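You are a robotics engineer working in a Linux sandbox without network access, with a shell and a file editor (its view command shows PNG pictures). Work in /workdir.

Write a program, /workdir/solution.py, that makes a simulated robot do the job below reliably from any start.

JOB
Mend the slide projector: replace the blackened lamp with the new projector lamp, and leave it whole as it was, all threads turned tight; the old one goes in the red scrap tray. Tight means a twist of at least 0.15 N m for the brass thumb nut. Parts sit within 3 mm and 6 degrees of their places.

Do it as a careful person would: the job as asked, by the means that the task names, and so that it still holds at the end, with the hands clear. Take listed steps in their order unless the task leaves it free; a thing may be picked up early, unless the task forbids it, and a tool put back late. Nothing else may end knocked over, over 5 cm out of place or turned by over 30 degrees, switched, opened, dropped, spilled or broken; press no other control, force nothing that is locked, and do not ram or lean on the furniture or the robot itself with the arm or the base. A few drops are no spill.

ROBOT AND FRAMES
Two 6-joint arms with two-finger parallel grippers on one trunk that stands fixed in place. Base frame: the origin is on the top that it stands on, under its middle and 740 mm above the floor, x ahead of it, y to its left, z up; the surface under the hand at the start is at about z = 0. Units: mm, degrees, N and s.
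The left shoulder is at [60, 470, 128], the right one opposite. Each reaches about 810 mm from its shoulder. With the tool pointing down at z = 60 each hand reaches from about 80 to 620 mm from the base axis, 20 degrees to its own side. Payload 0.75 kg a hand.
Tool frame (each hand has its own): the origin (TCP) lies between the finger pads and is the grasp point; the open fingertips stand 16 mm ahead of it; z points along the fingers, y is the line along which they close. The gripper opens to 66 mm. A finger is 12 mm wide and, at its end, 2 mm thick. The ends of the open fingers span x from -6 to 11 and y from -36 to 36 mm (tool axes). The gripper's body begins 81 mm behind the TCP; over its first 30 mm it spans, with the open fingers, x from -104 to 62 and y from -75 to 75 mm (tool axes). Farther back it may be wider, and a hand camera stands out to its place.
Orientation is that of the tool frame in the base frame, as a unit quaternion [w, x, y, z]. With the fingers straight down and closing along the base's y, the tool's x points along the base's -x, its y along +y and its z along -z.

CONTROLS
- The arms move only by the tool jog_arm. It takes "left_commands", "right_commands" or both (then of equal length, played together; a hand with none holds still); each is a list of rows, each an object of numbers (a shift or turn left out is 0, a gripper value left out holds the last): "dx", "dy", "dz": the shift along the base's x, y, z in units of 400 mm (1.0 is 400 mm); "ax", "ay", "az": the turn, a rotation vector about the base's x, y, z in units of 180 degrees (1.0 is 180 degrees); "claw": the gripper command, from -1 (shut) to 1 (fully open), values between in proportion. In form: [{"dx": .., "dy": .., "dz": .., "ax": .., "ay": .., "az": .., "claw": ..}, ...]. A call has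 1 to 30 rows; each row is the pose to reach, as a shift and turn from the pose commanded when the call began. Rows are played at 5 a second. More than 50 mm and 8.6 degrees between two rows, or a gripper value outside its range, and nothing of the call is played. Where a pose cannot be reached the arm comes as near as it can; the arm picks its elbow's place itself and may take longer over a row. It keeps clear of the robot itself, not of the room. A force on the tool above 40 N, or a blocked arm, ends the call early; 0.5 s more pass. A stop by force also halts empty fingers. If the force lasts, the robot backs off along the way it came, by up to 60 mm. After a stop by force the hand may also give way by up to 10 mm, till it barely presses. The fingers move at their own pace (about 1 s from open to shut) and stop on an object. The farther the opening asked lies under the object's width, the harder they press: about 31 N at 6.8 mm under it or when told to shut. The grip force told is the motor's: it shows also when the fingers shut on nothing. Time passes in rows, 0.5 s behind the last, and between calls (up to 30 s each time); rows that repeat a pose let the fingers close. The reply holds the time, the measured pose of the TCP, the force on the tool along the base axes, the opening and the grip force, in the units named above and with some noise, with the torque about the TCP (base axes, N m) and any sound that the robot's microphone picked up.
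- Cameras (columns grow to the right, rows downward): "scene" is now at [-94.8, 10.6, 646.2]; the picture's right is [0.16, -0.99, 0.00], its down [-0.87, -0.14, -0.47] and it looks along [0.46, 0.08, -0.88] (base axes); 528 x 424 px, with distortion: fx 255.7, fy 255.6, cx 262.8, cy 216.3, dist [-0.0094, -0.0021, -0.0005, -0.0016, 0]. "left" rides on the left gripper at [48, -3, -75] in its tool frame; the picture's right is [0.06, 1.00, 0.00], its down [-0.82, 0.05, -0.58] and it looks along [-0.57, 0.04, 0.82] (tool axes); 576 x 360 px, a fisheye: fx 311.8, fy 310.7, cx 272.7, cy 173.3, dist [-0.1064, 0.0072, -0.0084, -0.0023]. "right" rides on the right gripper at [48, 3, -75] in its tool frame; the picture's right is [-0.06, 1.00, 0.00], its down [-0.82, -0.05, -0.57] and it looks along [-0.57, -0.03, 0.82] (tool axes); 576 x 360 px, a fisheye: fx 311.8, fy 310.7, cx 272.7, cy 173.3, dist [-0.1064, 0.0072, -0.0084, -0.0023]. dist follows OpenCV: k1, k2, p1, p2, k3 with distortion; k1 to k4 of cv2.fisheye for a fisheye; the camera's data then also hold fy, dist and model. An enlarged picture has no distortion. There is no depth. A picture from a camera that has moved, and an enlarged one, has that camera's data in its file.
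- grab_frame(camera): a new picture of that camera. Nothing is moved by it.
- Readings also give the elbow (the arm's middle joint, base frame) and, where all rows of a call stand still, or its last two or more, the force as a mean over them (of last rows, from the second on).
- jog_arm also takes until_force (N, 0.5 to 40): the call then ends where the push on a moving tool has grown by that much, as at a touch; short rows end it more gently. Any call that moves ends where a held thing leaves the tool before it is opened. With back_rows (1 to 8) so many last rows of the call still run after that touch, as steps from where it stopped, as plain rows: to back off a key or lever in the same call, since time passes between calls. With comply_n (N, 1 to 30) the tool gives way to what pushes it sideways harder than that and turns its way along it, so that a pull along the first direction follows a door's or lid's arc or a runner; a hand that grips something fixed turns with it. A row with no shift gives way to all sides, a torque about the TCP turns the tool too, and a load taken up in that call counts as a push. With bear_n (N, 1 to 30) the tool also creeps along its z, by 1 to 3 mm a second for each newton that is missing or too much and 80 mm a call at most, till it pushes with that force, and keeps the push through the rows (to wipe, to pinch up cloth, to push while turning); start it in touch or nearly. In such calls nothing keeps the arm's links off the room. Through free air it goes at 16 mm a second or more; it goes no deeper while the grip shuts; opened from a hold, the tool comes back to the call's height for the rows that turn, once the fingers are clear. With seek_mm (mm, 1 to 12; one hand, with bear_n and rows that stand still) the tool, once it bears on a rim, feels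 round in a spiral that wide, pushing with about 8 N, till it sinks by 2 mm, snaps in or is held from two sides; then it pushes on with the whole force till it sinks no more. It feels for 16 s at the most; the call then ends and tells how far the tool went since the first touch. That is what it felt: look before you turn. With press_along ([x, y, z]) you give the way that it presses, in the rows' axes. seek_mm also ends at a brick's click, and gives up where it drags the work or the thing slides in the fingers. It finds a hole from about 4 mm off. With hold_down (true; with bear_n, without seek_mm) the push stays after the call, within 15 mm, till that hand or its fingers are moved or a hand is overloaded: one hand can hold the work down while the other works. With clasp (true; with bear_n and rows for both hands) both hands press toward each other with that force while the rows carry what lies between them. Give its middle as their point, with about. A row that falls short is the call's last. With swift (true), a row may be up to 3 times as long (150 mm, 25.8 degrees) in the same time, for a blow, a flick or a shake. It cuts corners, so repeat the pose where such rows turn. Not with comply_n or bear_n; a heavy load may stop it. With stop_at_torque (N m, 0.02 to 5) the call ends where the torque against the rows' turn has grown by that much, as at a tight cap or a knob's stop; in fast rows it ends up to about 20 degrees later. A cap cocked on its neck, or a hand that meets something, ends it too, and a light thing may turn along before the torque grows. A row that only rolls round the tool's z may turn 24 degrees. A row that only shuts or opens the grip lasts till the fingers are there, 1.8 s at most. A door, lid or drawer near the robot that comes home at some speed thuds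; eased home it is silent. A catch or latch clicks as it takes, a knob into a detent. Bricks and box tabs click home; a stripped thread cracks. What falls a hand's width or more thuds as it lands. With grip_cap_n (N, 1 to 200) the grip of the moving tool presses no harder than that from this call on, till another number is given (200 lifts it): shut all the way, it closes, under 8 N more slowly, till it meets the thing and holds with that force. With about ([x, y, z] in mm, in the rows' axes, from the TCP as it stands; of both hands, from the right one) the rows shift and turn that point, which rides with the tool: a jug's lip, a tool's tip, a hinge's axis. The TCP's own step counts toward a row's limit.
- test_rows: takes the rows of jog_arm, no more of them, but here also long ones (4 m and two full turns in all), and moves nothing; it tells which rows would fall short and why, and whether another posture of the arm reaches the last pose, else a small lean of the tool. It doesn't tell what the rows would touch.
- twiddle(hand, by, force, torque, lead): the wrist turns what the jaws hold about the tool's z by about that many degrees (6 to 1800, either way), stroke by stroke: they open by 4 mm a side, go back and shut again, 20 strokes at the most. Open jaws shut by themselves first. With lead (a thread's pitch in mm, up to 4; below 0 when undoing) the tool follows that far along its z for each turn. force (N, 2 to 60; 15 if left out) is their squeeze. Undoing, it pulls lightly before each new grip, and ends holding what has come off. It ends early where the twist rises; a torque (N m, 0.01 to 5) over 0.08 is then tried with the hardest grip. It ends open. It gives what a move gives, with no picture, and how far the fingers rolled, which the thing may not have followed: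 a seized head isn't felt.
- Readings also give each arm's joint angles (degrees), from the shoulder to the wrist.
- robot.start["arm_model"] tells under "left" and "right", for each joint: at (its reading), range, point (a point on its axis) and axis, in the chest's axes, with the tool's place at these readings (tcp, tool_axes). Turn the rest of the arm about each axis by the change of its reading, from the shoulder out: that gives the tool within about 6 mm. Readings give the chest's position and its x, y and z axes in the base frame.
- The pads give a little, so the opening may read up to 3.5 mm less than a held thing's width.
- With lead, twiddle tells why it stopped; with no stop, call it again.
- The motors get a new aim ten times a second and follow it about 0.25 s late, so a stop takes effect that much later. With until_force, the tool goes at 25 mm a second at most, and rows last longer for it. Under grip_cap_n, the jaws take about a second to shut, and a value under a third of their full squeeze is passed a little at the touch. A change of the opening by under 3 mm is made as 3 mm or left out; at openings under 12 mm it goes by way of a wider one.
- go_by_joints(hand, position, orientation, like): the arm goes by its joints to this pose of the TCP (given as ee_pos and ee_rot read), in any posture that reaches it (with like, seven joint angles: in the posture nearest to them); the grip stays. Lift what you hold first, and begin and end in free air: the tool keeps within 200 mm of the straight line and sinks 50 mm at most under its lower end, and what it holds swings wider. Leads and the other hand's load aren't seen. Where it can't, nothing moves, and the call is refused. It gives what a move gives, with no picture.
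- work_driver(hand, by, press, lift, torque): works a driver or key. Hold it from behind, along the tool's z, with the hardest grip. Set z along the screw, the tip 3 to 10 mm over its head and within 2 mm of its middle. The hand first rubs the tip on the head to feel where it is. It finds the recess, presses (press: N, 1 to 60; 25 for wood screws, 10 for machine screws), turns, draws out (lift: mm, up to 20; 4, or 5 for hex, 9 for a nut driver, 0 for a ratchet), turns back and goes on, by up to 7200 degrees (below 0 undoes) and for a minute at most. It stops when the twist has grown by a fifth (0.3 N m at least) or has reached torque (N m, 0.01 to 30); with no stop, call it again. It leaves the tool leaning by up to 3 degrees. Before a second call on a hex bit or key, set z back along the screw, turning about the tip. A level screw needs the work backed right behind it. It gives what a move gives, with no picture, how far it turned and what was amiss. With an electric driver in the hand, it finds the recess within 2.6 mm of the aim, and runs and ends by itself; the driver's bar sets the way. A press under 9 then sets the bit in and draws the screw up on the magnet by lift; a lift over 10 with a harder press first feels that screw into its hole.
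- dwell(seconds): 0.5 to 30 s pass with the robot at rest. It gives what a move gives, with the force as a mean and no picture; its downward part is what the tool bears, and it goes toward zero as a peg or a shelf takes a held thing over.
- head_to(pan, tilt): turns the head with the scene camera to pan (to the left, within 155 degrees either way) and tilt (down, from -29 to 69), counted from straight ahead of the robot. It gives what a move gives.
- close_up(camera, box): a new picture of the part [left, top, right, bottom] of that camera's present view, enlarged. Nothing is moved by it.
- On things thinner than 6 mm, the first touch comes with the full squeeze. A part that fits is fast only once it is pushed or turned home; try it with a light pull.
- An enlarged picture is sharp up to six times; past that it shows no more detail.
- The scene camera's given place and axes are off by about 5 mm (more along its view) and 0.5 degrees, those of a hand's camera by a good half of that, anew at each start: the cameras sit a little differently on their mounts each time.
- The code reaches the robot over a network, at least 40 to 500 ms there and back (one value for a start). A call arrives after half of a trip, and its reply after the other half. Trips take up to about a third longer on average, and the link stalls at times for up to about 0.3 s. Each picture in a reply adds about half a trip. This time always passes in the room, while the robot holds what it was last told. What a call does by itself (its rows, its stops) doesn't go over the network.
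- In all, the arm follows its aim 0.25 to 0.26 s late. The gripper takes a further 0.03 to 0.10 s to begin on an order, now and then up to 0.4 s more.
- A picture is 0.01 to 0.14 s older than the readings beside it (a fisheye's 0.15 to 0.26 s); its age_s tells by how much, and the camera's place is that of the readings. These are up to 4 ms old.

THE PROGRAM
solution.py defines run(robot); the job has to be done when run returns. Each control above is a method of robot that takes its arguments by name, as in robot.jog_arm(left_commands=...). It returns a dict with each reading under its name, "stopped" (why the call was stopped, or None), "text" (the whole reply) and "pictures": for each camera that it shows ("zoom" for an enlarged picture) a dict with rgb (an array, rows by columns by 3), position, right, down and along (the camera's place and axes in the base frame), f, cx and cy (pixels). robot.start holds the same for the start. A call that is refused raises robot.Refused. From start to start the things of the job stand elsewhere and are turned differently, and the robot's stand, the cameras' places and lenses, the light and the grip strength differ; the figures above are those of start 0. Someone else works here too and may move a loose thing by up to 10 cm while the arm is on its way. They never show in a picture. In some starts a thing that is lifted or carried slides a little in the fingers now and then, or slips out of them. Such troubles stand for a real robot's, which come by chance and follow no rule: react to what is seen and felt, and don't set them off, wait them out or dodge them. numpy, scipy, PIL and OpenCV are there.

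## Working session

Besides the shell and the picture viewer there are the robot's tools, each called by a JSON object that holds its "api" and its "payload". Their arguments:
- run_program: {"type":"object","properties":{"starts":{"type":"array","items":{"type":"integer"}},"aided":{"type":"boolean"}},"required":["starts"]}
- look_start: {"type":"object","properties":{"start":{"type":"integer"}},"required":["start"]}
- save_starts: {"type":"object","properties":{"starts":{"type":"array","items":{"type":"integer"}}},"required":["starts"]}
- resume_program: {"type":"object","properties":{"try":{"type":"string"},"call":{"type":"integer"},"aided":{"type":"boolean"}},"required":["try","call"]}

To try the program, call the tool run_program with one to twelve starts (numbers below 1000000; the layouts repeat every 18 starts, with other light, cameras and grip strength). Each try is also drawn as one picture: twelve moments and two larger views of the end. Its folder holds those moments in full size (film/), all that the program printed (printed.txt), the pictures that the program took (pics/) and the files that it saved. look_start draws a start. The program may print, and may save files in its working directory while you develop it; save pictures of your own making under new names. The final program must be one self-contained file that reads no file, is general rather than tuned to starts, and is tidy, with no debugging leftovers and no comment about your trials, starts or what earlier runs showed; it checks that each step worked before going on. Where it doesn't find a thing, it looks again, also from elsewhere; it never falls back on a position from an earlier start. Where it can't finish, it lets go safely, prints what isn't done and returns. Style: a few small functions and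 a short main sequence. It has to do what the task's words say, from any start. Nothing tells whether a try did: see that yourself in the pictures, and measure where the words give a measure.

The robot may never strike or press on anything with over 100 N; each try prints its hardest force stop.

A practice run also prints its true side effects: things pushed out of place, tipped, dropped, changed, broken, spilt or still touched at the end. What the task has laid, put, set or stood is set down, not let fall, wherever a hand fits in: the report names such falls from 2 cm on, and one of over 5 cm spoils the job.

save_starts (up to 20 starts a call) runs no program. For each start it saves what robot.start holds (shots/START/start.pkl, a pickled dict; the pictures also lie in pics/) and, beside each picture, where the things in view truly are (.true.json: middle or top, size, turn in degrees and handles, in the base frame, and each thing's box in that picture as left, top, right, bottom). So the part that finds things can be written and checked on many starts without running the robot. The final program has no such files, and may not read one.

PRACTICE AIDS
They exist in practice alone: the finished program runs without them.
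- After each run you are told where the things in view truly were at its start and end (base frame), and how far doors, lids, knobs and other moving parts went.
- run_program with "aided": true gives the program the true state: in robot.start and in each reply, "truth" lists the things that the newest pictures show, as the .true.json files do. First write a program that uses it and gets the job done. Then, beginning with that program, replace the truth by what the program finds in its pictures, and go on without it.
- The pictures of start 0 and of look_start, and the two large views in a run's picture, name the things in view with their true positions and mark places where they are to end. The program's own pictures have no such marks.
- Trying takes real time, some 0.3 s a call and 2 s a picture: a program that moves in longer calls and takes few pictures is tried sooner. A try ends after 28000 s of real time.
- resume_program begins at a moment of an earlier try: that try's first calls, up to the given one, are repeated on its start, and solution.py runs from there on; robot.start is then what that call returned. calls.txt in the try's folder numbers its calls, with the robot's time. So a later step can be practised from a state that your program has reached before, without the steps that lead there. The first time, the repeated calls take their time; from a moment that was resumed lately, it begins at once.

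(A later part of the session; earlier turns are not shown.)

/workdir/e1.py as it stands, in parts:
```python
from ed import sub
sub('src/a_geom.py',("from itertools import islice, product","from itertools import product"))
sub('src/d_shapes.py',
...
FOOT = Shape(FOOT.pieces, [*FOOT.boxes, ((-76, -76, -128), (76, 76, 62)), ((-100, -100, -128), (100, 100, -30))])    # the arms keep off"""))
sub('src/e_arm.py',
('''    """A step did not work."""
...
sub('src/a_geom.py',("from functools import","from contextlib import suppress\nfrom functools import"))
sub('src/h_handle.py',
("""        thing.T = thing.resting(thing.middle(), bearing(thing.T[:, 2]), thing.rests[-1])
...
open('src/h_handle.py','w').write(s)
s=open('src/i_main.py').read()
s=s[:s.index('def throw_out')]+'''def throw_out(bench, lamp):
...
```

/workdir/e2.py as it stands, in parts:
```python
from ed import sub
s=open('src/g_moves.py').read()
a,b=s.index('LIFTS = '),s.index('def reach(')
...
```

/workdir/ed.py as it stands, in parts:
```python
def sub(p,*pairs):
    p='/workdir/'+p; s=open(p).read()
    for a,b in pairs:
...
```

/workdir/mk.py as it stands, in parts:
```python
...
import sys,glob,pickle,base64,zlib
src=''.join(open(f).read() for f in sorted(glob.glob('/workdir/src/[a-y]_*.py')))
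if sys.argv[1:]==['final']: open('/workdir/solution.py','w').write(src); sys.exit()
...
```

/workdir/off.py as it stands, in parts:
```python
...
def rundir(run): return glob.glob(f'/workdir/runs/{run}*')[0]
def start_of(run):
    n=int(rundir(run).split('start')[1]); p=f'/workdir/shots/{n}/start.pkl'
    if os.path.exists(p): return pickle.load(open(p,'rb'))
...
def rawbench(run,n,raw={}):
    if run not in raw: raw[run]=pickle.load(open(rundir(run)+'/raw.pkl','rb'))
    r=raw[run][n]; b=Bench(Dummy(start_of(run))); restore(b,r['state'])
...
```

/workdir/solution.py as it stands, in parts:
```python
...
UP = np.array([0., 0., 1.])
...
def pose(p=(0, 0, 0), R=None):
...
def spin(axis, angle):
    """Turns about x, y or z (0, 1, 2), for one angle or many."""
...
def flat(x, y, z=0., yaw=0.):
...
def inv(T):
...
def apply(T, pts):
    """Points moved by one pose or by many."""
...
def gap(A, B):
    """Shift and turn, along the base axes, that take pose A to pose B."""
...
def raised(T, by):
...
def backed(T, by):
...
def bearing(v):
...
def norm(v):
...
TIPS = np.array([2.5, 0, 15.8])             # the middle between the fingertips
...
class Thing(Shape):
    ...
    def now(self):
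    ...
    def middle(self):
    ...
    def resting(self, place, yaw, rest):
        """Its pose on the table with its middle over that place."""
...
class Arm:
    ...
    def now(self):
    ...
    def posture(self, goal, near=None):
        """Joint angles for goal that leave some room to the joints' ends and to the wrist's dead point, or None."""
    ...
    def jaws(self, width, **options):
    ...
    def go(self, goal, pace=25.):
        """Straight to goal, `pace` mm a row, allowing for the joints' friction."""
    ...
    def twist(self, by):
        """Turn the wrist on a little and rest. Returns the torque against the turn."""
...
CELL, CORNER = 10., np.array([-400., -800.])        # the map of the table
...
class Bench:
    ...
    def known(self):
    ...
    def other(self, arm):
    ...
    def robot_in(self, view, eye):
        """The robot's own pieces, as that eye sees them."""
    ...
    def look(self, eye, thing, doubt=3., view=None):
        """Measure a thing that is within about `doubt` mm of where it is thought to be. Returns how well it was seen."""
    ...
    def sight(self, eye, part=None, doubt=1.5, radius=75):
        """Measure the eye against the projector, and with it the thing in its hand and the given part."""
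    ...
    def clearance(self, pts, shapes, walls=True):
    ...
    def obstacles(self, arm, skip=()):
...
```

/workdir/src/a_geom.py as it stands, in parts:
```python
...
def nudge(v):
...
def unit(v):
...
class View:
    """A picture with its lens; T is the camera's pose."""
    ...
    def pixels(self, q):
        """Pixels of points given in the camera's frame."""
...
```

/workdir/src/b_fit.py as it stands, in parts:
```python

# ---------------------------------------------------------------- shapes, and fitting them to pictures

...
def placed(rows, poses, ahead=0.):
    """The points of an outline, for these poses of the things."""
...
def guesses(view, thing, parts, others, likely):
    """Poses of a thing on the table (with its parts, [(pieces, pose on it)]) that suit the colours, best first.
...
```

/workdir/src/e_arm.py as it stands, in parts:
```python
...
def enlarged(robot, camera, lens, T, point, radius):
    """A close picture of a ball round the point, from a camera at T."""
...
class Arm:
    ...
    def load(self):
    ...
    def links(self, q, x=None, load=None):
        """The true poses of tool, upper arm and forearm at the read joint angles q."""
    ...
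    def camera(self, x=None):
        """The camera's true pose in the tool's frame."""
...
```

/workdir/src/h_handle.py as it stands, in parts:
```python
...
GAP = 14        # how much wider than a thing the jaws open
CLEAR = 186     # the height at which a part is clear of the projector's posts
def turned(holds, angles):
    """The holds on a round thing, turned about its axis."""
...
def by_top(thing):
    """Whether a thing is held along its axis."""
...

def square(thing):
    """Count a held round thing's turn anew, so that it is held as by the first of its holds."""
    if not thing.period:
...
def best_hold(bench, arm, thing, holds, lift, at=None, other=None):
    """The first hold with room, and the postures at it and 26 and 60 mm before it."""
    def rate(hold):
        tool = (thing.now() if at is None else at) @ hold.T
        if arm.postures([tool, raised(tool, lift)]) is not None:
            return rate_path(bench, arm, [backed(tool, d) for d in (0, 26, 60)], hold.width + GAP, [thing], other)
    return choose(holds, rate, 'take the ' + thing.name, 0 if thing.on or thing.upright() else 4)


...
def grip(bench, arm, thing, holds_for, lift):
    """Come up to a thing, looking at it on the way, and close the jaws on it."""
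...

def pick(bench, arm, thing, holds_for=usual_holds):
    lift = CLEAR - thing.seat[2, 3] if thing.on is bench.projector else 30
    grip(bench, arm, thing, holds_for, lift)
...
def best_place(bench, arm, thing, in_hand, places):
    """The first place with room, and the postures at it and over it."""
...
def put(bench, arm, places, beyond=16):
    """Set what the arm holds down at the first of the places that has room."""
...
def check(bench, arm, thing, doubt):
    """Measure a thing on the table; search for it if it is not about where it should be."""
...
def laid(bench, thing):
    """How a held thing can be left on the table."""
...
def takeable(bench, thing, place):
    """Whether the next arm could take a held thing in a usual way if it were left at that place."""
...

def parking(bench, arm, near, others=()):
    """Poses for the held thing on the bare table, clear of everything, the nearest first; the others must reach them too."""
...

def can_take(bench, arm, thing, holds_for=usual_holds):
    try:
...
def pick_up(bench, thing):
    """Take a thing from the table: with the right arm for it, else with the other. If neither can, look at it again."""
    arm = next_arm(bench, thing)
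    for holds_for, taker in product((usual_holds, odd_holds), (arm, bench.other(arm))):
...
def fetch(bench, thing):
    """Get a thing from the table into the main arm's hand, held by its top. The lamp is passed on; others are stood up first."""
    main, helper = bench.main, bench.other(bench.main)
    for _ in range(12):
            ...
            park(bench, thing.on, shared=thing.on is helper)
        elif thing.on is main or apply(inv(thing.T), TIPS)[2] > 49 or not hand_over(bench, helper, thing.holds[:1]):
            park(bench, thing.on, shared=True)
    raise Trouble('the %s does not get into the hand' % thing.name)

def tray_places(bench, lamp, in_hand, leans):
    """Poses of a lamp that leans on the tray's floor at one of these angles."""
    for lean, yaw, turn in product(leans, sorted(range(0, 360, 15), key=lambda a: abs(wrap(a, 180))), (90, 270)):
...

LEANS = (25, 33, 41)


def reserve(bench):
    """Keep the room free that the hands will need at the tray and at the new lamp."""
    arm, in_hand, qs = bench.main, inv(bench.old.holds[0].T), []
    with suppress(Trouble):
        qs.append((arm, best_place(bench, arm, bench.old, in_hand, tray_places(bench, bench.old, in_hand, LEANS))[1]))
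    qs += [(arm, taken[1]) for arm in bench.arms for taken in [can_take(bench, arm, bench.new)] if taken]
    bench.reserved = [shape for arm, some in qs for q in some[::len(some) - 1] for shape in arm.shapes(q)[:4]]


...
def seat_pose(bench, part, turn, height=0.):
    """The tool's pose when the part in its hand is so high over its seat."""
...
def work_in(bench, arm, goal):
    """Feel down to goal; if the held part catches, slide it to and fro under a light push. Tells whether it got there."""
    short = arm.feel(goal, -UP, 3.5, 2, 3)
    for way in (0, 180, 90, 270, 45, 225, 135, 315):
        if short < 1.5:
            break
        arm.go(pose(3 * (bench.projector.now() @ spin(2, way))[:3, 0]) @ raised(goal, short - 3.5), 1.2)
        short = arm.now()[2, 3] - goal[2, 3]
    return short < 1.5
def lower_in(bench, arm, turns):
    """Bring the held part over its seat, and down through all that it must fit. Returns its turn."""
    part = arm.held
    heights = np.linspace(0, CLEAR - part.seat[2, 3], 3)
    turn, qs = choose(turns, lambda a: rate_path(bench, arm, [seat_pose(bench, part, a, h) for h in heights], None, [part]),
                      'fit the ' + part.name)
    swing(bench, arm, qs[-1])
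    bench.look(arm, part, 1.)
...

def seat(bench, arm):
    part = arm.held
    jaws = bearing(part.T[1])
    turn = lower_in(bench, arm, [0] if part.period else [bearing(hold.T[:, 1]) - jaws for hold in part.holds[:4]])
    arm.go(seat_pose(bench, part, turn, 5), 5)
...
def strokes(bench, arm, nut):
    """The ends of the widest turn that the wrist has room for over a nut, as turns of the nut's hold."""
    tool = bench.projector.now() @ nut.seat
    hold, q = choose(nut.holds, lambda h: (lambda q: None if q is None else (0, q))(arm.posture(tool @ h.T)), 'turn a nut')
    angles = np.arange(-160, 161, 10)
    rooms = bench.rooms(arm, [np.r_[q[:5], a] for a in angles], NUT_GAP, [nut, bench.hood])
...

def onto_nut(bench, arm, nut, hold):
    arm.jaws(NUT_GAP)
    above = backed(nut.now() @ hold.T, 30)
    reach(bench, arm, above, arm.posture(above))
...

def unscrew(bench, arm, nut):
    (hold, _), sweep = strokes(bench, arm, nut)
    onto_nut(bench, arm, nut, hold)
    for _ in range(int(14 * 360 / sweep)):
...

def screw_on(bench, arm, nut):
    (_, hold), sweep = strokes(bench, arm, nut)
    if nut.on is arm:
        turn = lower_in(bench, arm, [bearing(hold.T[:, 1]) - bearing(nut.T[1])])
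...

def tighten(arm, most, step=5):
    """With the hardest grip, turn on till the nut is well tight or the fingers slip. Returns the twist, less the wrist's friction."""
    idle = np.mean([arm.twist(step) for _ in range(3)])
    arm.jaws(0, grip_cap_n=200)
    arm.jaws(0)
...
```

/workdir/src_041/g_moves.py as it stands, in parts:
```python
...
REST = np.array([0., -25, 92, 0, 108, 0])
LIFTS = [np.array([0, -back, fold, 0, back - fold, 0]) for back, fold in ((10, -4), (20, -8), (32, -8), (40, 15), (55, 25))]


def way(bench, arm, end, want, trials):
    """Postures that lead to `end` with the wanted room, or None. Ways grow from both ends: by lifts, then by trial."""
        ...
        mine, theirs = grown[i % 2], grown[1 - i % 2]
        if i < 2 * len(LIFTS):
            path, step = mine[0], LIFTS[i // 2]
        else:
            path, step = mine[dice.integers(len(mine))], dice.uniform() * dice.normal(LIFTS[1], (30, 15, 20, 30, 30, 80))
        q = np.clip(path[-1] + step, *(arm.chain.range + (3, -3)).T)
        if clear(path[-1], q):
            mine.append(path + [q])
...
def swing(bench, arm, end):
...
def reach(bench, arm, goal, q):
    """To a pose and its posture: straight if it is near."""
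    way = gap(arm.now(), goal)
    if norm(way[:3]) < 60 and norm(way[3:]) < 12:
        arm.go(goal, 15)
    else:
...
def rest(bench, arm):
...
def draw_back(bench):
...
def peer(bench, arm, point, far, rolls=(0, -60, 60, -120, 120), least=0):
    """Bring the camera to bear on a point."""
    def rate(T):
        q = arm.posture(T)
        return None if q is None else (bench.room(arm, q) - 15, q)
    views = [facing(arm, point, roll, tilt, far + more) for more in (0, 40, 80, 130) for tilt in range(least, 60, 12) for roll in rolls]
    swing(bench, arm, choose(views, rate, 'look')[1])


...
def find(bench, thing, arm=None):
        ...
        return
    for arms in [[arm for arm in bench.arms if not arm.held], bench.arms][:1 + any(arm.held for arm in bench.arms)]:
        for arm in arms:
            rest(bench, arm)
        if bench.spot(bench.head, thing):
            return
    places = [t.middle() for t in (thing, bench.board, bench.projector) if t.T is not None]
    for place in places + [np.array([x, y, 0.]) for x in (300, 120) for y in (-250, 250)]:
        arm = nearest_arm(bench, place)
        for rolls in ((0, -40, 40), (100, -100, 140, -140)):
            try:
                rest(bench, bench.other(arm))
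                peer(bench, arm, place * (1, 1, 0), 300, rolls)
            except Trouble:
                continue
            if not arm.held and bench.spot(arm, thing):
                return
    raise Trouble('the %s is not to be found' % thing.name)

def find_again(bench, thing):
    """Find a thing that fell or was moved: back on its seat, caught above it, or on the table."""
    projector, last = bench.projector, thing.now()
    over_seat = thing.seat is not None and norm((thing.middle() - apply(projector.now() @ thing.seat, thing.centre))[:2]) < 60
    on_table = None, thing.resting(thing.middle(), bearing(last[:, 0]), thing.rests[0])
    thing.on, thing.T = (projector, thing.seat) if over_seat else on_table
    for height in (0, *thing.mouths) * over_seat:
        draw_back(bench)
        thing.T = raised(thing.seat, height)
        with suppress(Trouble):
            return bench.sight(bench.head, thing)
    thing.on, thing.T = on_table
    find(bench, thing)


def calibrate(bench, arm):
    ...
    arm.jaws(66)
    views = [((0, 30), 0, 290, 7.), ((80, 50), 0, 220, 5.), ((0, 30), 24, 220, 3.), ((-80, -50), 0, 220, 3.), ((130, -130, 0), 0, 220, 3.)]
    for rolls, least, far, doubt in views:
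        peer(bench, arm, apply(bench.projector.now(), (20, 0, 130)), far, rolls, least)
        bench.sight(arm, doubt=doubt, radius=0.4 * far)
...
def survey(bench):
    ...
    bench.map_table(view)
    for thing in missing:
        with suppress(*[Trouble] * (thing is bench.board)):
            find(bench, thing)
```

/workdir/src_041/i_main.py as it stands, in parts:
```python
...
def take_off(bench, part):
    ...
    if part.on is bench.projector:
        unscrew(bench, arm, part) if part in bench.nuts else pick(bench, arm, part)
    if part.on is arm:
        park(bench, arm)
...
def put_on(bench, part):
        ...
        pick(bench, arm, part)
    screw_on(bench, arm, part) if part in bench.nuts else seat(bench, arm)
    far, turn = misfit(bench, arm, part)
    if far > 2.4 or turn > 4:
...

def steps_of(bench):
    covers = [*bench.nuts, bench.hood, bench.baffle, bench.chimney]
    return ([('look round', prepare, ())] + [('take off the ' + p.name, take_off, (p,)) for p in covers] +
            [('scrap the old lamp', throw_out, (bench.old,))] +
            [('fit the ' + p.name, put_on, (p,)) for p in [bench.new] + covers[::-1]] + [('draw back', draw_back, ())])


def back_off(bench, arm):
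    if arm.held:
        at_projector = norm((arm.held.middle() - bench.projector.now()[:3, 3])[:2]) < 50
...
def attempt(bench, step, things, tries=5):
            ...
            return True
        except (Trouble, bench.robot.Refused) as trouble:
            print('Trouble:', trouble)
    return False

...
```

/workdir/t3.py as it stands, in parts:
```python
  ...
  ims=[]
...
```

```bash
cd /workdir && python3 - <<'E'
from ed import sub
sub('src/g_moves.py',
("""LIFTS = [np.array([0, -back, fold, 0, back - fold, 0]) for back, fold in ((10, -4), (20, -8), (32, -8), (40, 15), (55, 25))]
""","""LIFTS = [np.array([0, -back, fold, 0, back - fold, 0])
         for back, fold in ((10, -4), (20, -8), (32, -8), (40, 15), (55, 25))]
"""),
("""        if i < 2 * len(LIFTS):
            path, step = mine[0], LIFTS[i // 2]
        else:
            path, step = mine[dice.integers(len(mine))], dice.uniform() * dice.normal(LIFTS[1], (30, 15, 20, 30, 30, 80))
""","""        if i < 2 * len(LIFTS):
            path, step = mine[0], LIFTS[i // 2]
        else:
            path = mine[dice.integers(len(mine))]
            step = dice.uniform() * dice.normal(LIFTS[1], (30, 15, 20, 30, 30, 80))
"""),
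("""    way = gap(arm.now(), goal)
    if norm(way[:3]) < 60 and norm(way[3:]) < 12:
""","""    off = gap(arm.now(), goal)
    if norm(off[:3]) < 60 and norm(off[3:]) < 12:
"""),
("""    views = [facing(arm, point, roll, tilt, far + more) for more in (0, 40, 80, 130) for tilt in range(least, 60, 12) for roll in rolls]
""","""    views = [facing(arm, point, roll, tilt, far + more)
             for more, tilt, roll in product((0, 40, 80, 130), range(least, 60, 12), rolls)]
"""),
("""    \"\"\"Bring the camera to bear on a point.\"\"\"
""","""    \"\"\"Bring the camera to bear on a point, from so far or farther and tilted by at least so much.\"\"\"
"""),
("""    for arms in [[arm for arm in bench.arms if not arm.held], bench.arms][:1 + any(arm.held for arm in bench.arms)]:
        for arm in arms:
            rest(bench, arm)
        if bench.spot(bench.head, thing):
            return
    places = [t.middle() for t in (thing, bench.board, bench.projector) if t.T is not None]
    for place in places + [np.array([x, y, 0.]) for x in (300, 120) for y in (-250, 250)]:
        arm = nearest_arm(bench, place)
        for rolls in ((0, -40, 40), (100, -100, 140, -140)):
            try:
                rest(bench, bench.other(arm))
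                peer(bench, arm, place * (1, 1, 0), 300, rolls)
            except Trouble:
                continue
            if not arm.held and bench.spot(arm, thing):
                return
""","""    empty = [arm for arm in bench.arms if not arm.held]
    for aside in (empty, bench.arms):
        for arm in aside:
            rest(bench, arm)
        if bench.spot(bench.head, thing):
            return
    places = [t.middle() for t in (thing, bench.board, bench.projector) if t.T is not None]
    places += [np.array([x, y, 0.]) for x in (300, 120) for y in (-250, 250)]
    for place, rolls in product(places, ((0, -40, 40), (100, -100, 140, -140))):
        arm = nearest_arm(bench, place)
        with suppress(Trouble):
            rest(bench, bench.other(arm))
            peer(bench, arm, place * (1, 1, 0), 300, rolls)
            if not arm.held and bench.spot(arm, thing):
                return
"""),
("""    projector, last = bench.projector, thing.now()
    over_seat = thing.seat is not None and norm((thing.middle() - apply(projector.now() @ thing.seat, thing.centre))[:2]) < 60
    on_table = None, thing.resting(thing.middle(), bearing(last[:, 0]), thing.rests[0])
    thing.on, thing.T = (projector, thing.seat) if over_seat else on_table
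    for height in (0, *thing.mouths) * over_seat:
        draw_back(bench)
        thing.T = raised(thing.seat, height)
        with suppress(Trouble):
            return bench.sight(bench.head, thing)
    thing.on, thing.T = on_table
    find(bench, thing)
""","""    last = thing.middle()
    on_table = thing.resting(last, bearing(thing.now()[:, 0]), thing.rests[0])
    if thing.seat is not None and norm((last - apply(bench.projector.now() @ thing.seat, thing.centre))[:2]) < 60:
        thing.on, thing.T = bench.projector, thing.seat
        draw_back(bench)
        for height in (0, *thing.mouths):
            thing.T = raised(thing.seat, height)
            with suppress(Trouble):
                return bench.sight(bench.head, thing)
    thing.on, thing.T = None, on_table
    find(bench, thing)
"""),
("""    views = [((0, 30), 0, 290, 7.), ((80, 50), 0, 220, 5.), ((0, 30), 24, 220, 3.), ((-80, -50), 0, 220, 3.), ((130, -130, 0), 0, 220, 3.)]
""","""    views = [((0, 30), 0, 290, 7.), ((80, 50), 0, 220, 5.), ((0, 30), 24, 220, 3.),
             ((-80, -50), 0, 220, 3.), ((130, -130, 0), 0, 220, 3.)]
"""),
("""    for thing in missing:
        with suppress(*[Trouble] * (thing is bench.board)):
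            find(bench, thing)
""","""    for thing in missing:
        try:
            find(bench, thing)
        except Trouble:
            if thing is not bench.board:
                raise
"""))

s=open('src/h_handle.py').read()
a=s.index('def parking('); b=s.index('def can_take(')
s=s[:a]+'''def bare_spots(bench, near, arms, radius, shapes):
    """Points of the bare table for a thing of that radius, the best first: near, easy for the arms, away from the shapes."""
    cells = np.argwhere(bench.bare[::2, ::2] > radius + 8) * 2 * CELL + CORNER
    out = np.array([np.linalg.norm(cells - arm.chain.shoulder[:2], axis=1) for arm in arms])
    awkward = np.maximum(out.max(0) - 440, 0) + np.maximum(240 - out[0], 0)
    crowded = np.maximum(radius + 60 - bench.clearance(np.c_[cells, np.full(len(cells), 5)], shapes), 0)
    cost = np.linalg.norm(cells - near[:2], axis=1) + 3 * awkward + 4 * crowded
    return cells[np.argsort(cost)][np.sort(cost) < 900]


def parking(bench, arm, shared):
    """Free poses on the table for the held thing: near the projector or, if shared, where both arms reach it."""
    thing, lie, shapes = arm.held, laid(bench, arm.held), bench.obstacles(arm) + bench.reserved
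    near, arms = (np.array([300, 0]), (arm, *bench.arms)) if shared else (bench.projector.now()[:3, 3], (arm,))
    yaw = bearing(thing.now()[:, 1]) - 90 - bearing(thing.middle() - arm.chain.shoulder) if lie[2, 2] > 0.9 else 90
    for spot in bare_spots(bench, near, arms, np.sort(thing.size)[1] / 2, shapes):
        for turn in (0, 45, -45, 90, -90, 135, -135, 180):
            place = thing.resting(spot, yaw + turn + bearing(spot - arm.chain.shoulder[:2]), lie)
            room = bench.clearance(apply(place, thing.skin), shapes).min()
            if room < 8:
                break
            if room > 22 and (by_top(thing) and not shared or takeable(bench, thing, place)):
                yield place


def park(bench, arm, shared=False):
    thing = arm.held
    put(bench, arm, parking(bench, arm, shared))
    check(bench, arm, thing, 4.)


def meeting(bench, giver, holds):
    """Where a held thing can be passed to the other arm: its pose, the giver's posture and the taker's holds, or None."""
    thing, taker = giver.held, bench.other(giver)
    top, side = np.array([0, 180, 90, -90, 45, -45, 135, -135]) - 70, (0, 25, -25)
    upper, turns, holds = (giver, top, turned(holds, side)) if by_top(thing) else (taker, side, turned(holds, top))

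    def rate(at):
        for turn in turns:
            tool = at @ spin(2, turn) @ inv(thing.T)
            mine = rate_path(bench, giver, [backed(tool, 40), tool], other=[])
            if mine and mine[0] > 10:
                with suppress(Trouble):
                    hold, qs = best_hold(bench, taker, thing, holds, 0, at, giver.shapes(mine[1][-1]))
                    return bench.room(giver, mine[1], giver.span + GAP, [thing], taker.shapes(qs[0], hold.width)), mine[1]

    spots = [np.array(p, float) for p in product((260, 330, 190), (0, 70, -70), (290, 340))]
    poses = [flat(*p, bearing(upper.chain.shoulder - p)) @ spin(1, lean) @ pose(-50 * UP)
             for lean in (45, 30, 60) for p in spots]
    with suppress(Trouble):
        at, qs = choose(poses, rate, 'pass the %s on' % thing.name)
        return at, qs[-1], holds


def hand_over(bench, giver, holds):
    """Pass a round thing on; one arm holds it by its top, the other by its side. Tells whether there was a way."""
    thing, taker = giver.held, bench.other(giver)
    rest(bench, taker)
    plan = meeting(bench, giver, holds)
    if plan is None:
        return False
    at, q, holds = plan
    swing(bench, giver, q)
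    bench.look(giver, thing, 1.)
    thing.T = thing.T @ spin(2, bearing((inv(thing.now()) @ at)[:, 0]))
    grip(bench, taker, thing, lambda _: holds, 0)
    giver.held = None
    giver.jaws(giver.span + GAP)
    giver.go(backed(giver.now(), 45), 12)
    rest(bench, giver)
    bench.look(taker, thing, 1.)
    return True


'''+s[b:]
open('src/h_handle.py','w').write(s)
sub('src/h_handle.py',
("""def pick(bench, arm, thing, holds_for=usual_holds):
""","""def pick(bench, arm, thing, holds_for=usual_holds):
"""),
("""    \"\"\"Take a thing from the table: with the right arm for it, else with the other. If neither can, look at it again.\"\"\"
""","""    \"\"\"Take a thing from the table with the next arm, else with the other. If neither can, look at it again.\"\"\"
"""),
("""    \"\"\"Get a thing from the table into the main arm's hand, held by its top. The lamp is passed on; others are stood up first.\"\"\"
""","""    \"\"\"Get a thing into the main arm's hand, held by its top. The lamp is passed on; others are stood up first.\"\"\"
"""),
("""        elif thing.on is main or apply(inv(thing.T), TIPS)[2] > 49 or not hand_over(bench, helper, thing.holds[:1]):
""","""        elif thing.on is main or not top_is_free(thing) or not hand_over(bench, helper, thing.holds[:1]):
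"""),
("""def square(thing):
""","""def top_is_free(lamp):
    \"\"\"Whether a lamp is held low enough for the other hand to take it by its top.\"\"\"
    return apply(inv(lamp.T), TIPS)[2] <= 49


def square(thing):
"""),
("""def tray_places(bench, lamp, in_hand, leans):
""","""LEANS = (25, 33, 41)


def tray_places(bench, lamp, in_hand, leans):
"""),
("""LEANS = (25, 33, 41)


def reserve(bench):
    \"\"\"Keep the room free that the hands will need at the tray and at the new lamp.\"\"\"
    arm, in_hand, qs = bench.main, inv(bench.old.holds[0].T), []
    with suppress(Trouble):
        qs.append((arm, best_place(bench, arm, bench.old, in_hand, tray_places(bench, bench.old, in_hand, LEANS))[1]))
    qs += [(arm, taken[1]) for arm in bench.arms for taken in [can_take(bench, arm, bench.new)] if taken]
    bench.reserved = [shape for arm, some in qs for q in some[::len(some) - 1] for shape in arm.shapes(q)[:4]]
""","""def reserve(bench):
    \"\"\"Keep the room free that the hands will need at the tray and at the new lamp.\"\"\"
    lamp, in_hand = bench.old, inv(bench.old.holds[0].T)
    plans = [(arm, can_take(bench, arm, bench.new)) for arm in bench.arms]
    with suppress(Trouble):
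        plans.append((bench.main, best_place(bench, bench.main, lamp, in_hand, tray_places(bench, lamp, in_hand, LEANS))))
    bench.reserved = [shape for arm, plan in plans if plan for q in plan[1][[0, -1]] for shape in arm.shapes(q)[:4]]
"""),
("""    \"\"\"Feel down to goal; if the held part catches, slide it to and fro under a light push. Tells whether it got there.\"\"\"
""","""    \"\"\"Feel down to goal; if the held part catches, slide it about under a light push. Tells whether it got there.\"\"\"
"""),
("""    for way in (0, 180, 90, 270, 45, 225, 135, 315):
        if short < 1.5:
            break
        arm.go(pose(3 * (bench.projector.now() @ spin(2, way))[:3, 0]) @ raised(goal, short - 3.5), 1.2)
""","""    for angle in (0, 180, 90, 270, 45, 225, 135, 315):
        if short < 1.5:
            break
        arm.go(pose(3 * (bench.projector.now() @ spin(2, angle))[:3, 0]) @ raised(goal, short - 3.5), 1.2)
"""),
("""    part = arm.held
    heights = np.linspace(0, CLEAR - part.seat[2, 3], 3)
    turn, qs = choose(turns, lambda a: rate_path(bench, arm, [seat_pose(bench, part, a, h) for h in heights], None, [part]),
                      'fit the ' + part.name)
""","""    def rate(turn):
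        heights = np.linspace(0, CLEAR - part.seat[2, 3], 3)
        return rate_path(bench, arm, [seat_pose(bench, part, turn, h) for h in heights], skip=[part])

    part = arm.held
    turn, qs = choose(turns, rate, 'fit the ' + part.name)
"""),
("""def seat(bench, arm):
    part = arm.held
""","""def seat(bench, arm):
    \"\"\"Set the held part on its seat and let it go.\"\"\"
    part = arm.held
"""),
("""    tool = bench.projector.now() @ nut.seat
    hold, q = choose(nut.holds, lambda h: (lambda q: None if q is None else (0, q))(arm.posture(tool @ h.T)), 'turn a nut')
""","""    def rate(hold):
        q = arm.posture(bench.projector.now() @ nut.seat @ hold.T)
        return None if q is None else (0, q)

    hold, q = choose(nut.holds, rate, 'turn a nut')
"""),
("""def onto_nut(bench, arm, nut, hold):
""","""def onto_nut(bench, arm, nut, hold):
    \"\"\"Bring the open jaws down round a nut that is on its post.\"\"\"
"""),
("""def unscrew(bench, arm, nut):
""","""def unscrew(bench, arm, nut):
    \"\"\"Undo a nut stroke by stroke, till it follows a light pull.\"\"\"
"""),
("""def screw_on(bench, arm, nut):
""","""def screw_on(bench, arm, nut):
    \"\"\"Set a nut on its post, run it down with a light grip, and tighten it.\"\"\"
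"""),
("""def tighten(arm, most, step=5):
    \"\"\"With the hardest grip, turn on till the nut is well tight or the fingers slip. Returns the twist, less the wrist's friction.\"\"\"
    idle = np.mean([arm.twist(step) for _ in range(3)])
""","""def tighten(arm, most):
    \"\"\"With the hardest grip, turn on till the nut is well tight or the fingers slip.

    Returns the twist, less the wrist's friction.\"\"\"
    step = 5
    idle = np.mean([arm.twist(step) for _ in range(3)])
"""))
sub('src/i_main.py',
("""        unscrew(bench, arm, part) if part in bench.nuts else pick(bench, arm, part)
""","""        (unscrew if part in bench.nuts else pick)(bench, arm, part)
"""),
("""    screw_on(bench, arm, part) if part in bench.nuts else seat(bench, arm)
""","""    if part in bench.nuts:
        screw_on(bench, arm, part)
    else:
        seat(bench, arm)
"""),
("""def steps_of(bench):
    covers = [*bench.nuts, bench.hood, bench.baffle, bench.chimney]
    return ([('look round', prepare, ())] + [('take off the ' + p.name, take_off, (p,)) for p in covers] +
            [('scrap the old lamp', throw_out, (bench.old,))] +
            [('fit the ' + p.name, put_on, (p,)) for p in [bench.new] + covers[::-1]] + [('draw back', draw_back, ())])
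""","""def steps_of(bench):
    \"\"\"The job as (words, step, things).\"\"\"
    covers = [*bench.nuts, bench.hood, bench.baffle, bench.chimney]
    return [('look round', prepare, ()),
            *[('take off the ' + part.name, take_off, (part,)) for part in covers],
            ('scrap the old lamp', throw_out, (bench.old,)),
            *[('fit the ' + part.name, put_on, (part,)) for part in (bench.new, *reversed(covers))],
            ('draw back', draw_back, ())]
"""),
("""        except (Trouble, bench.robot.Refused) as trouble:
            print('Trouble:', trouble)
""","""        except (Trouble, bench.robot.Refused, np.linalg.LinAlgError) as trouble:
            print('Trouble:', trouble)
"""))
E
python3 mk.py final; python3 unused.py; awk 'length>120{print FNR": "length": "$0}' solution.py
```

```text
224 functions
57: 122:     return np.asarray(pts, float) @ np.swapaxes(T[..., :3, :3], -1, -2) + (T[:3, 3] if T.ndim == 2 else T[:, None, :3, 3])
316: 124:     the given spread; `used` tells which things count, the others only hide; steps: how far, in pixels, each round looks."""
807: 125:         return self.placed(enlarged(self.robot, 'scene', self.lens, self.lens.T @ nudge(self.belief['head']), point, radius))
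1662: 125:     """Points of the bare table for a thing of that radius, the best first: near, easy for the arms, away from the shapes."""
1693: 122:     """Where a held thing can be passed to the other arm: its pose, the giver's posture and the taker's holds, or None."""
1705: 122:                     return bench.room(giver, mine[1], giver.span + GAP, [thing], taker.shapes(qs[0], hold.width)), mine[1]
1781: 122:         plans.append((bench.main, best_place(bench, bench.main, lamp, in_hand, tray_places(bench, lamp, in_hand, LEANS))))
```

```bash
cd /workdir && python3 - <<'E'
from ed import sub
sub('src/a_geom.py',("""    return np.asarray(pts, float) @ np.swapaxes(T[..., :3, :3], -1, -2) + (T[:3, 3] if T.ndim == 2 else T[:, None, :3, 3])
""","""    shift = T[:3, 3] if T.ndim == 2 else T[:, None, :3, 3]
    return np.asarray(pts, float) @ np.swapaxes(T[..., :3, :3], -1, -2) + shift
"""))
sub('src/b_fit.py',("""    the given spread; `used` tells which things count, the others only hide; steps: how far, in pixels, each round looks.\"\"\"
""","""    the given spread; `used` tells which things count, the others only hide; steps: each round's reach in pixels.\"\"\"
"""))
sub('src/e_arm.py',("""        return self.placed(enlarged(self.robot, 'scene', self.lens, self.lens.T @ nudge(self.belief['head']), point, radius))
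""","""        T = self.lens.T @ nudge(self.belief['head'])
        return self.placed(enlarged(self.robot, 'scene', self.lens, T, point, radius))
"""))
sub('src/h_handle.py',
("""    \"\"\"Points of the bare table for a thing of that radius, the best first: near, easy for the arms, away from the shapes.\"\"\"
""","""    \"\"\"Bare points of the table for a thing of that radius, best first: near, easy for the arms, far from the shapes.\"\"\"
"""),
("""    \"\"\"Where a held thing can be passed to the other arm: its pose, the giver's posture and the taker's holds, or None.\"\"\"
""","""    \"\"\"Where a held thing can be passed on: its pose, the giver's posture and the taker's holds, or None.\"\"\"
"""),
("""                    return bench.room(giver, mine[1], giver.span + GAP, [thing], taker.shapes(qs[0], hold.width)), mine[1]
""","""                    theirs = taker.shapes(qs[0], hold.width)
                    return bench.room(giver, mine[1], giver.span + GAP, [thing], theirs), mine[1]
"""),
("""    lamp, in_hand = bench.old, inv(bench.old.holds[0].T)
    plans = [(arm, can_take(bench, arm, bench.new)) for arm in bench.arms]
    with suppress(Trouble):
        plans.append((bench.main, best_place(bench, bench.main, lamp, in_hand, tray_places(bench, lamp, in_hand, LEANS))))
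""","""    main, lamp, in_hand = bench.main, bench.old, inv(bench.old.holds[0].T)
    plans = [(arm, can_take(bench, arm, bench.new)) for arm in bench.arms]
    with suppress(Trouble):
        plans.append((main, best_place(bench, main, lamp, in_hand, tray_places(bench, lamp, in_hand, LEANS))))
"""))
E
python3 mk.py final; awk 'length>120{print FNR": "length": "$0}' solution.py
cat > /tmp/eq.py <<'E'
import sys,os; sys.path.insert(0,'/workdir')
src=sys.argv[1]
s=open('/workdir/dev.py').read().replace('/workdir/src/','/workdir/'+src+'/'); 
import types; dev=types.ModuleType('dev'); exec(s,dev.__dict__); sys.modules['dev']=dev
from off import *
run='041_start200039'; out=[]
raw=pickle.load(open(rundir(run)+'/raw.pkl','rb'))
for n in sorted(raw)[2::4]:
    b,v,eye=rawbench(run,n)
    if eye is not b.head: v.pose=lambda x,e=eye:e.links(e.q,x)[0]@e.camera(x)
    else: v.pose=lambda x,T=v.T:T@nudge(x-b.belief['head'])
    eye.picture=lambda *a:v
    if b.projector.T is None: continue
    try: b.sight(eye); r=b.belief.x.sum()
    except Trouble as e: r=-1
    t=min([t for t in b.known()],key=lambda t:norm(unit(apply(inv(v.T),t.middle()))[:2]))
    sh=b.look(eye,t,8.); print(n,t.name,round(r,5),round(sh,4),t.middle().round(3))
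st=pickle.load(open(rundir(run)+'/start.pkl','rb')); b,v,eye=rawbench(run,30); v=b.head.placed(View(st['pictures']['scene']))
for t in (b.tray,b.board,b.new,b.projector):
    g=guesses(v,t,[(t.pieces,np.eye(4))],b.robot_in(v,b.head),lambda p:norm(p)<750); print(t.name,[x[:2,3].round(2) for x in g])
E
python3 /tmp/eq.py src_041 > /tmp/e1.txt 2>&1 & python3 /tmp/eq.py src > /tmp/e2.txt 2>&1; wait; diff /tmp/e1.txt /tmp/e2.txt && echo same; tail -8 /tmp/e2.txt
```

```text
same
66 chimney -1.56157 0.8968 [271.77  99.37 102.78]
70 heat baffle -1.40485 0.9523 [259.58 499.89  38.06]
74 heat baffle -1 1.0 [237.24 479.64   9.11]
78 heat baffle -1 1.0 [237.   479.69   8.69]
scrap tray [array([157.8 , 308.99]), array([160.71, 309.51]), array([157.85, 314.38]), array([160.67, 304.11])]
lamp board [array([-232.48,  497.22]), array([-232.48,  497.22]), array([-237.84,  501.75]), array([-237.84,  501.75])]
new lamp [array([ 216.43, -244.92]), array([ 216.33, -274.09]), array([ 206.15, -219.62]), array([ 205.83, -303.93])]
projector [array([273.81,  94.81]), array([188.46,  -0.66]), array([295.72,  57.38]), array([247.22, 121.19])]
```

```bash
cd /workdir && (timeout 550 python3 fake.py /tmp/p.png 0 1 2 3 4 5 6 7 8 > /tmp/g1.txt 2>&1 & timeout 550 python3 fake.py /tmp/p2.png 9 10 11 12 13 14 15 16 17 > /tmp/g2.txt 2>&1; wait); cut -c1-100 /tmp/g1.txt /tmp/g2.txt
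```

```text
0 left ok calls 290 swings 70 t 7 []
1 left ok calls 290 swings 70 t 13 ['way5/4/1s', 'pass the new lamp on:54/-4']
2 left ok calls 291 swings 71 t 7 []
3 left ok calls 298 swings 78 t 13 ['pass the new lamp on:54/-4']
4 left ok calls 317 swings 76 t 7 ['put the old lamp down:144/-8']
5 left ok calls 290 swings 70 t 5 []
6 left ok calls 294 swings 74 t 6 []
7 left ok calls 293 swings 73 t 9 []
8 right ok calls 291 swings 71 t 11 []
9 left ok calls 314 swings 73 t 13 ['way2/2/0s', 'way2/2/0s', 'way5/2/0s', 'way5/2/0s', 'way2/3/0s']
10 right ok calls 293 swings 73 t 6 []
11 left ok calls 319 swings 78 t 7 []
12 right ok calls 286 swings 66 t 7 []
13 left ok calls 317 swings 76 t 10 ['put the old lamp down:144/-6']
14 left ok calls 318 swings 77 t 8 ['way5/3/0s', 'way5/3/0s']
15 left ok calls 296 swings 76 t 13 ['way2/3/0s', 'way5/3/1s']
16 right ok calls 324 swings 83 t 19 ['put the old lamp down:144/-1', 'take the new lamp:108/-7', 't
17 left ok calls 292 swings 72 t 6 ['way5/3/0s']
```

```bash
cd /workdir && python3 mk.py raw=1 tries=5 && cat sum.sh && df -h /workdir | tail -1
```

```text
#!/bin/bash
# sum.sh RUN : one-screen summary of each start
for d in /workdir/runs/$1*; do python3 - $d <<'PY'
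import sys,re
d=sys.argv[1]; L=open(d+'/log.txt').read().split('\n'); step=0; out=[]; tw=[]; last={}; worst=0
for l in L:
    if l.startswith('====='): step=l.split()[2]
    if l.startswith('PRINT') and 'Done.' not in l: out.append(f'  s{step} '+l[6:170])
    if l.startswith('TIGHTEN'): tw.append(f'{step}:{float(l.split()[1]):.2f}')
    if l.startswith('MISFIT'): worst=max(worst,float(re.search(r'\[ *([0-9.]+)',l).group(1)))
    if 'jaws<grasp' in l: last={}
    m=re.search(r'-> (.*?) \[.*inhand \[([^\]]*)\]',l)
    if m:
        v=[float(x) for x in m.group(2).split()]
        if m.group(1) in last and abs(v[2]-last[m.group(1)][2])>2.5: out.append(f'  s{step} slide {m.group(1)} {last[m.group(1)][2]} -> {v[2]}')
        last[m.group(1)]=v
    if l.startswith('END'): end=l
print(d.split('/')[-1],end,'misfit',worst,'twists',' '.join(tw),'refused',sum(l.startswith('REFUSED') for l in L)); print(*out,sep='\n') if out else 0
PY
done
/dev/vda        252G   11G   71G  14% /
```

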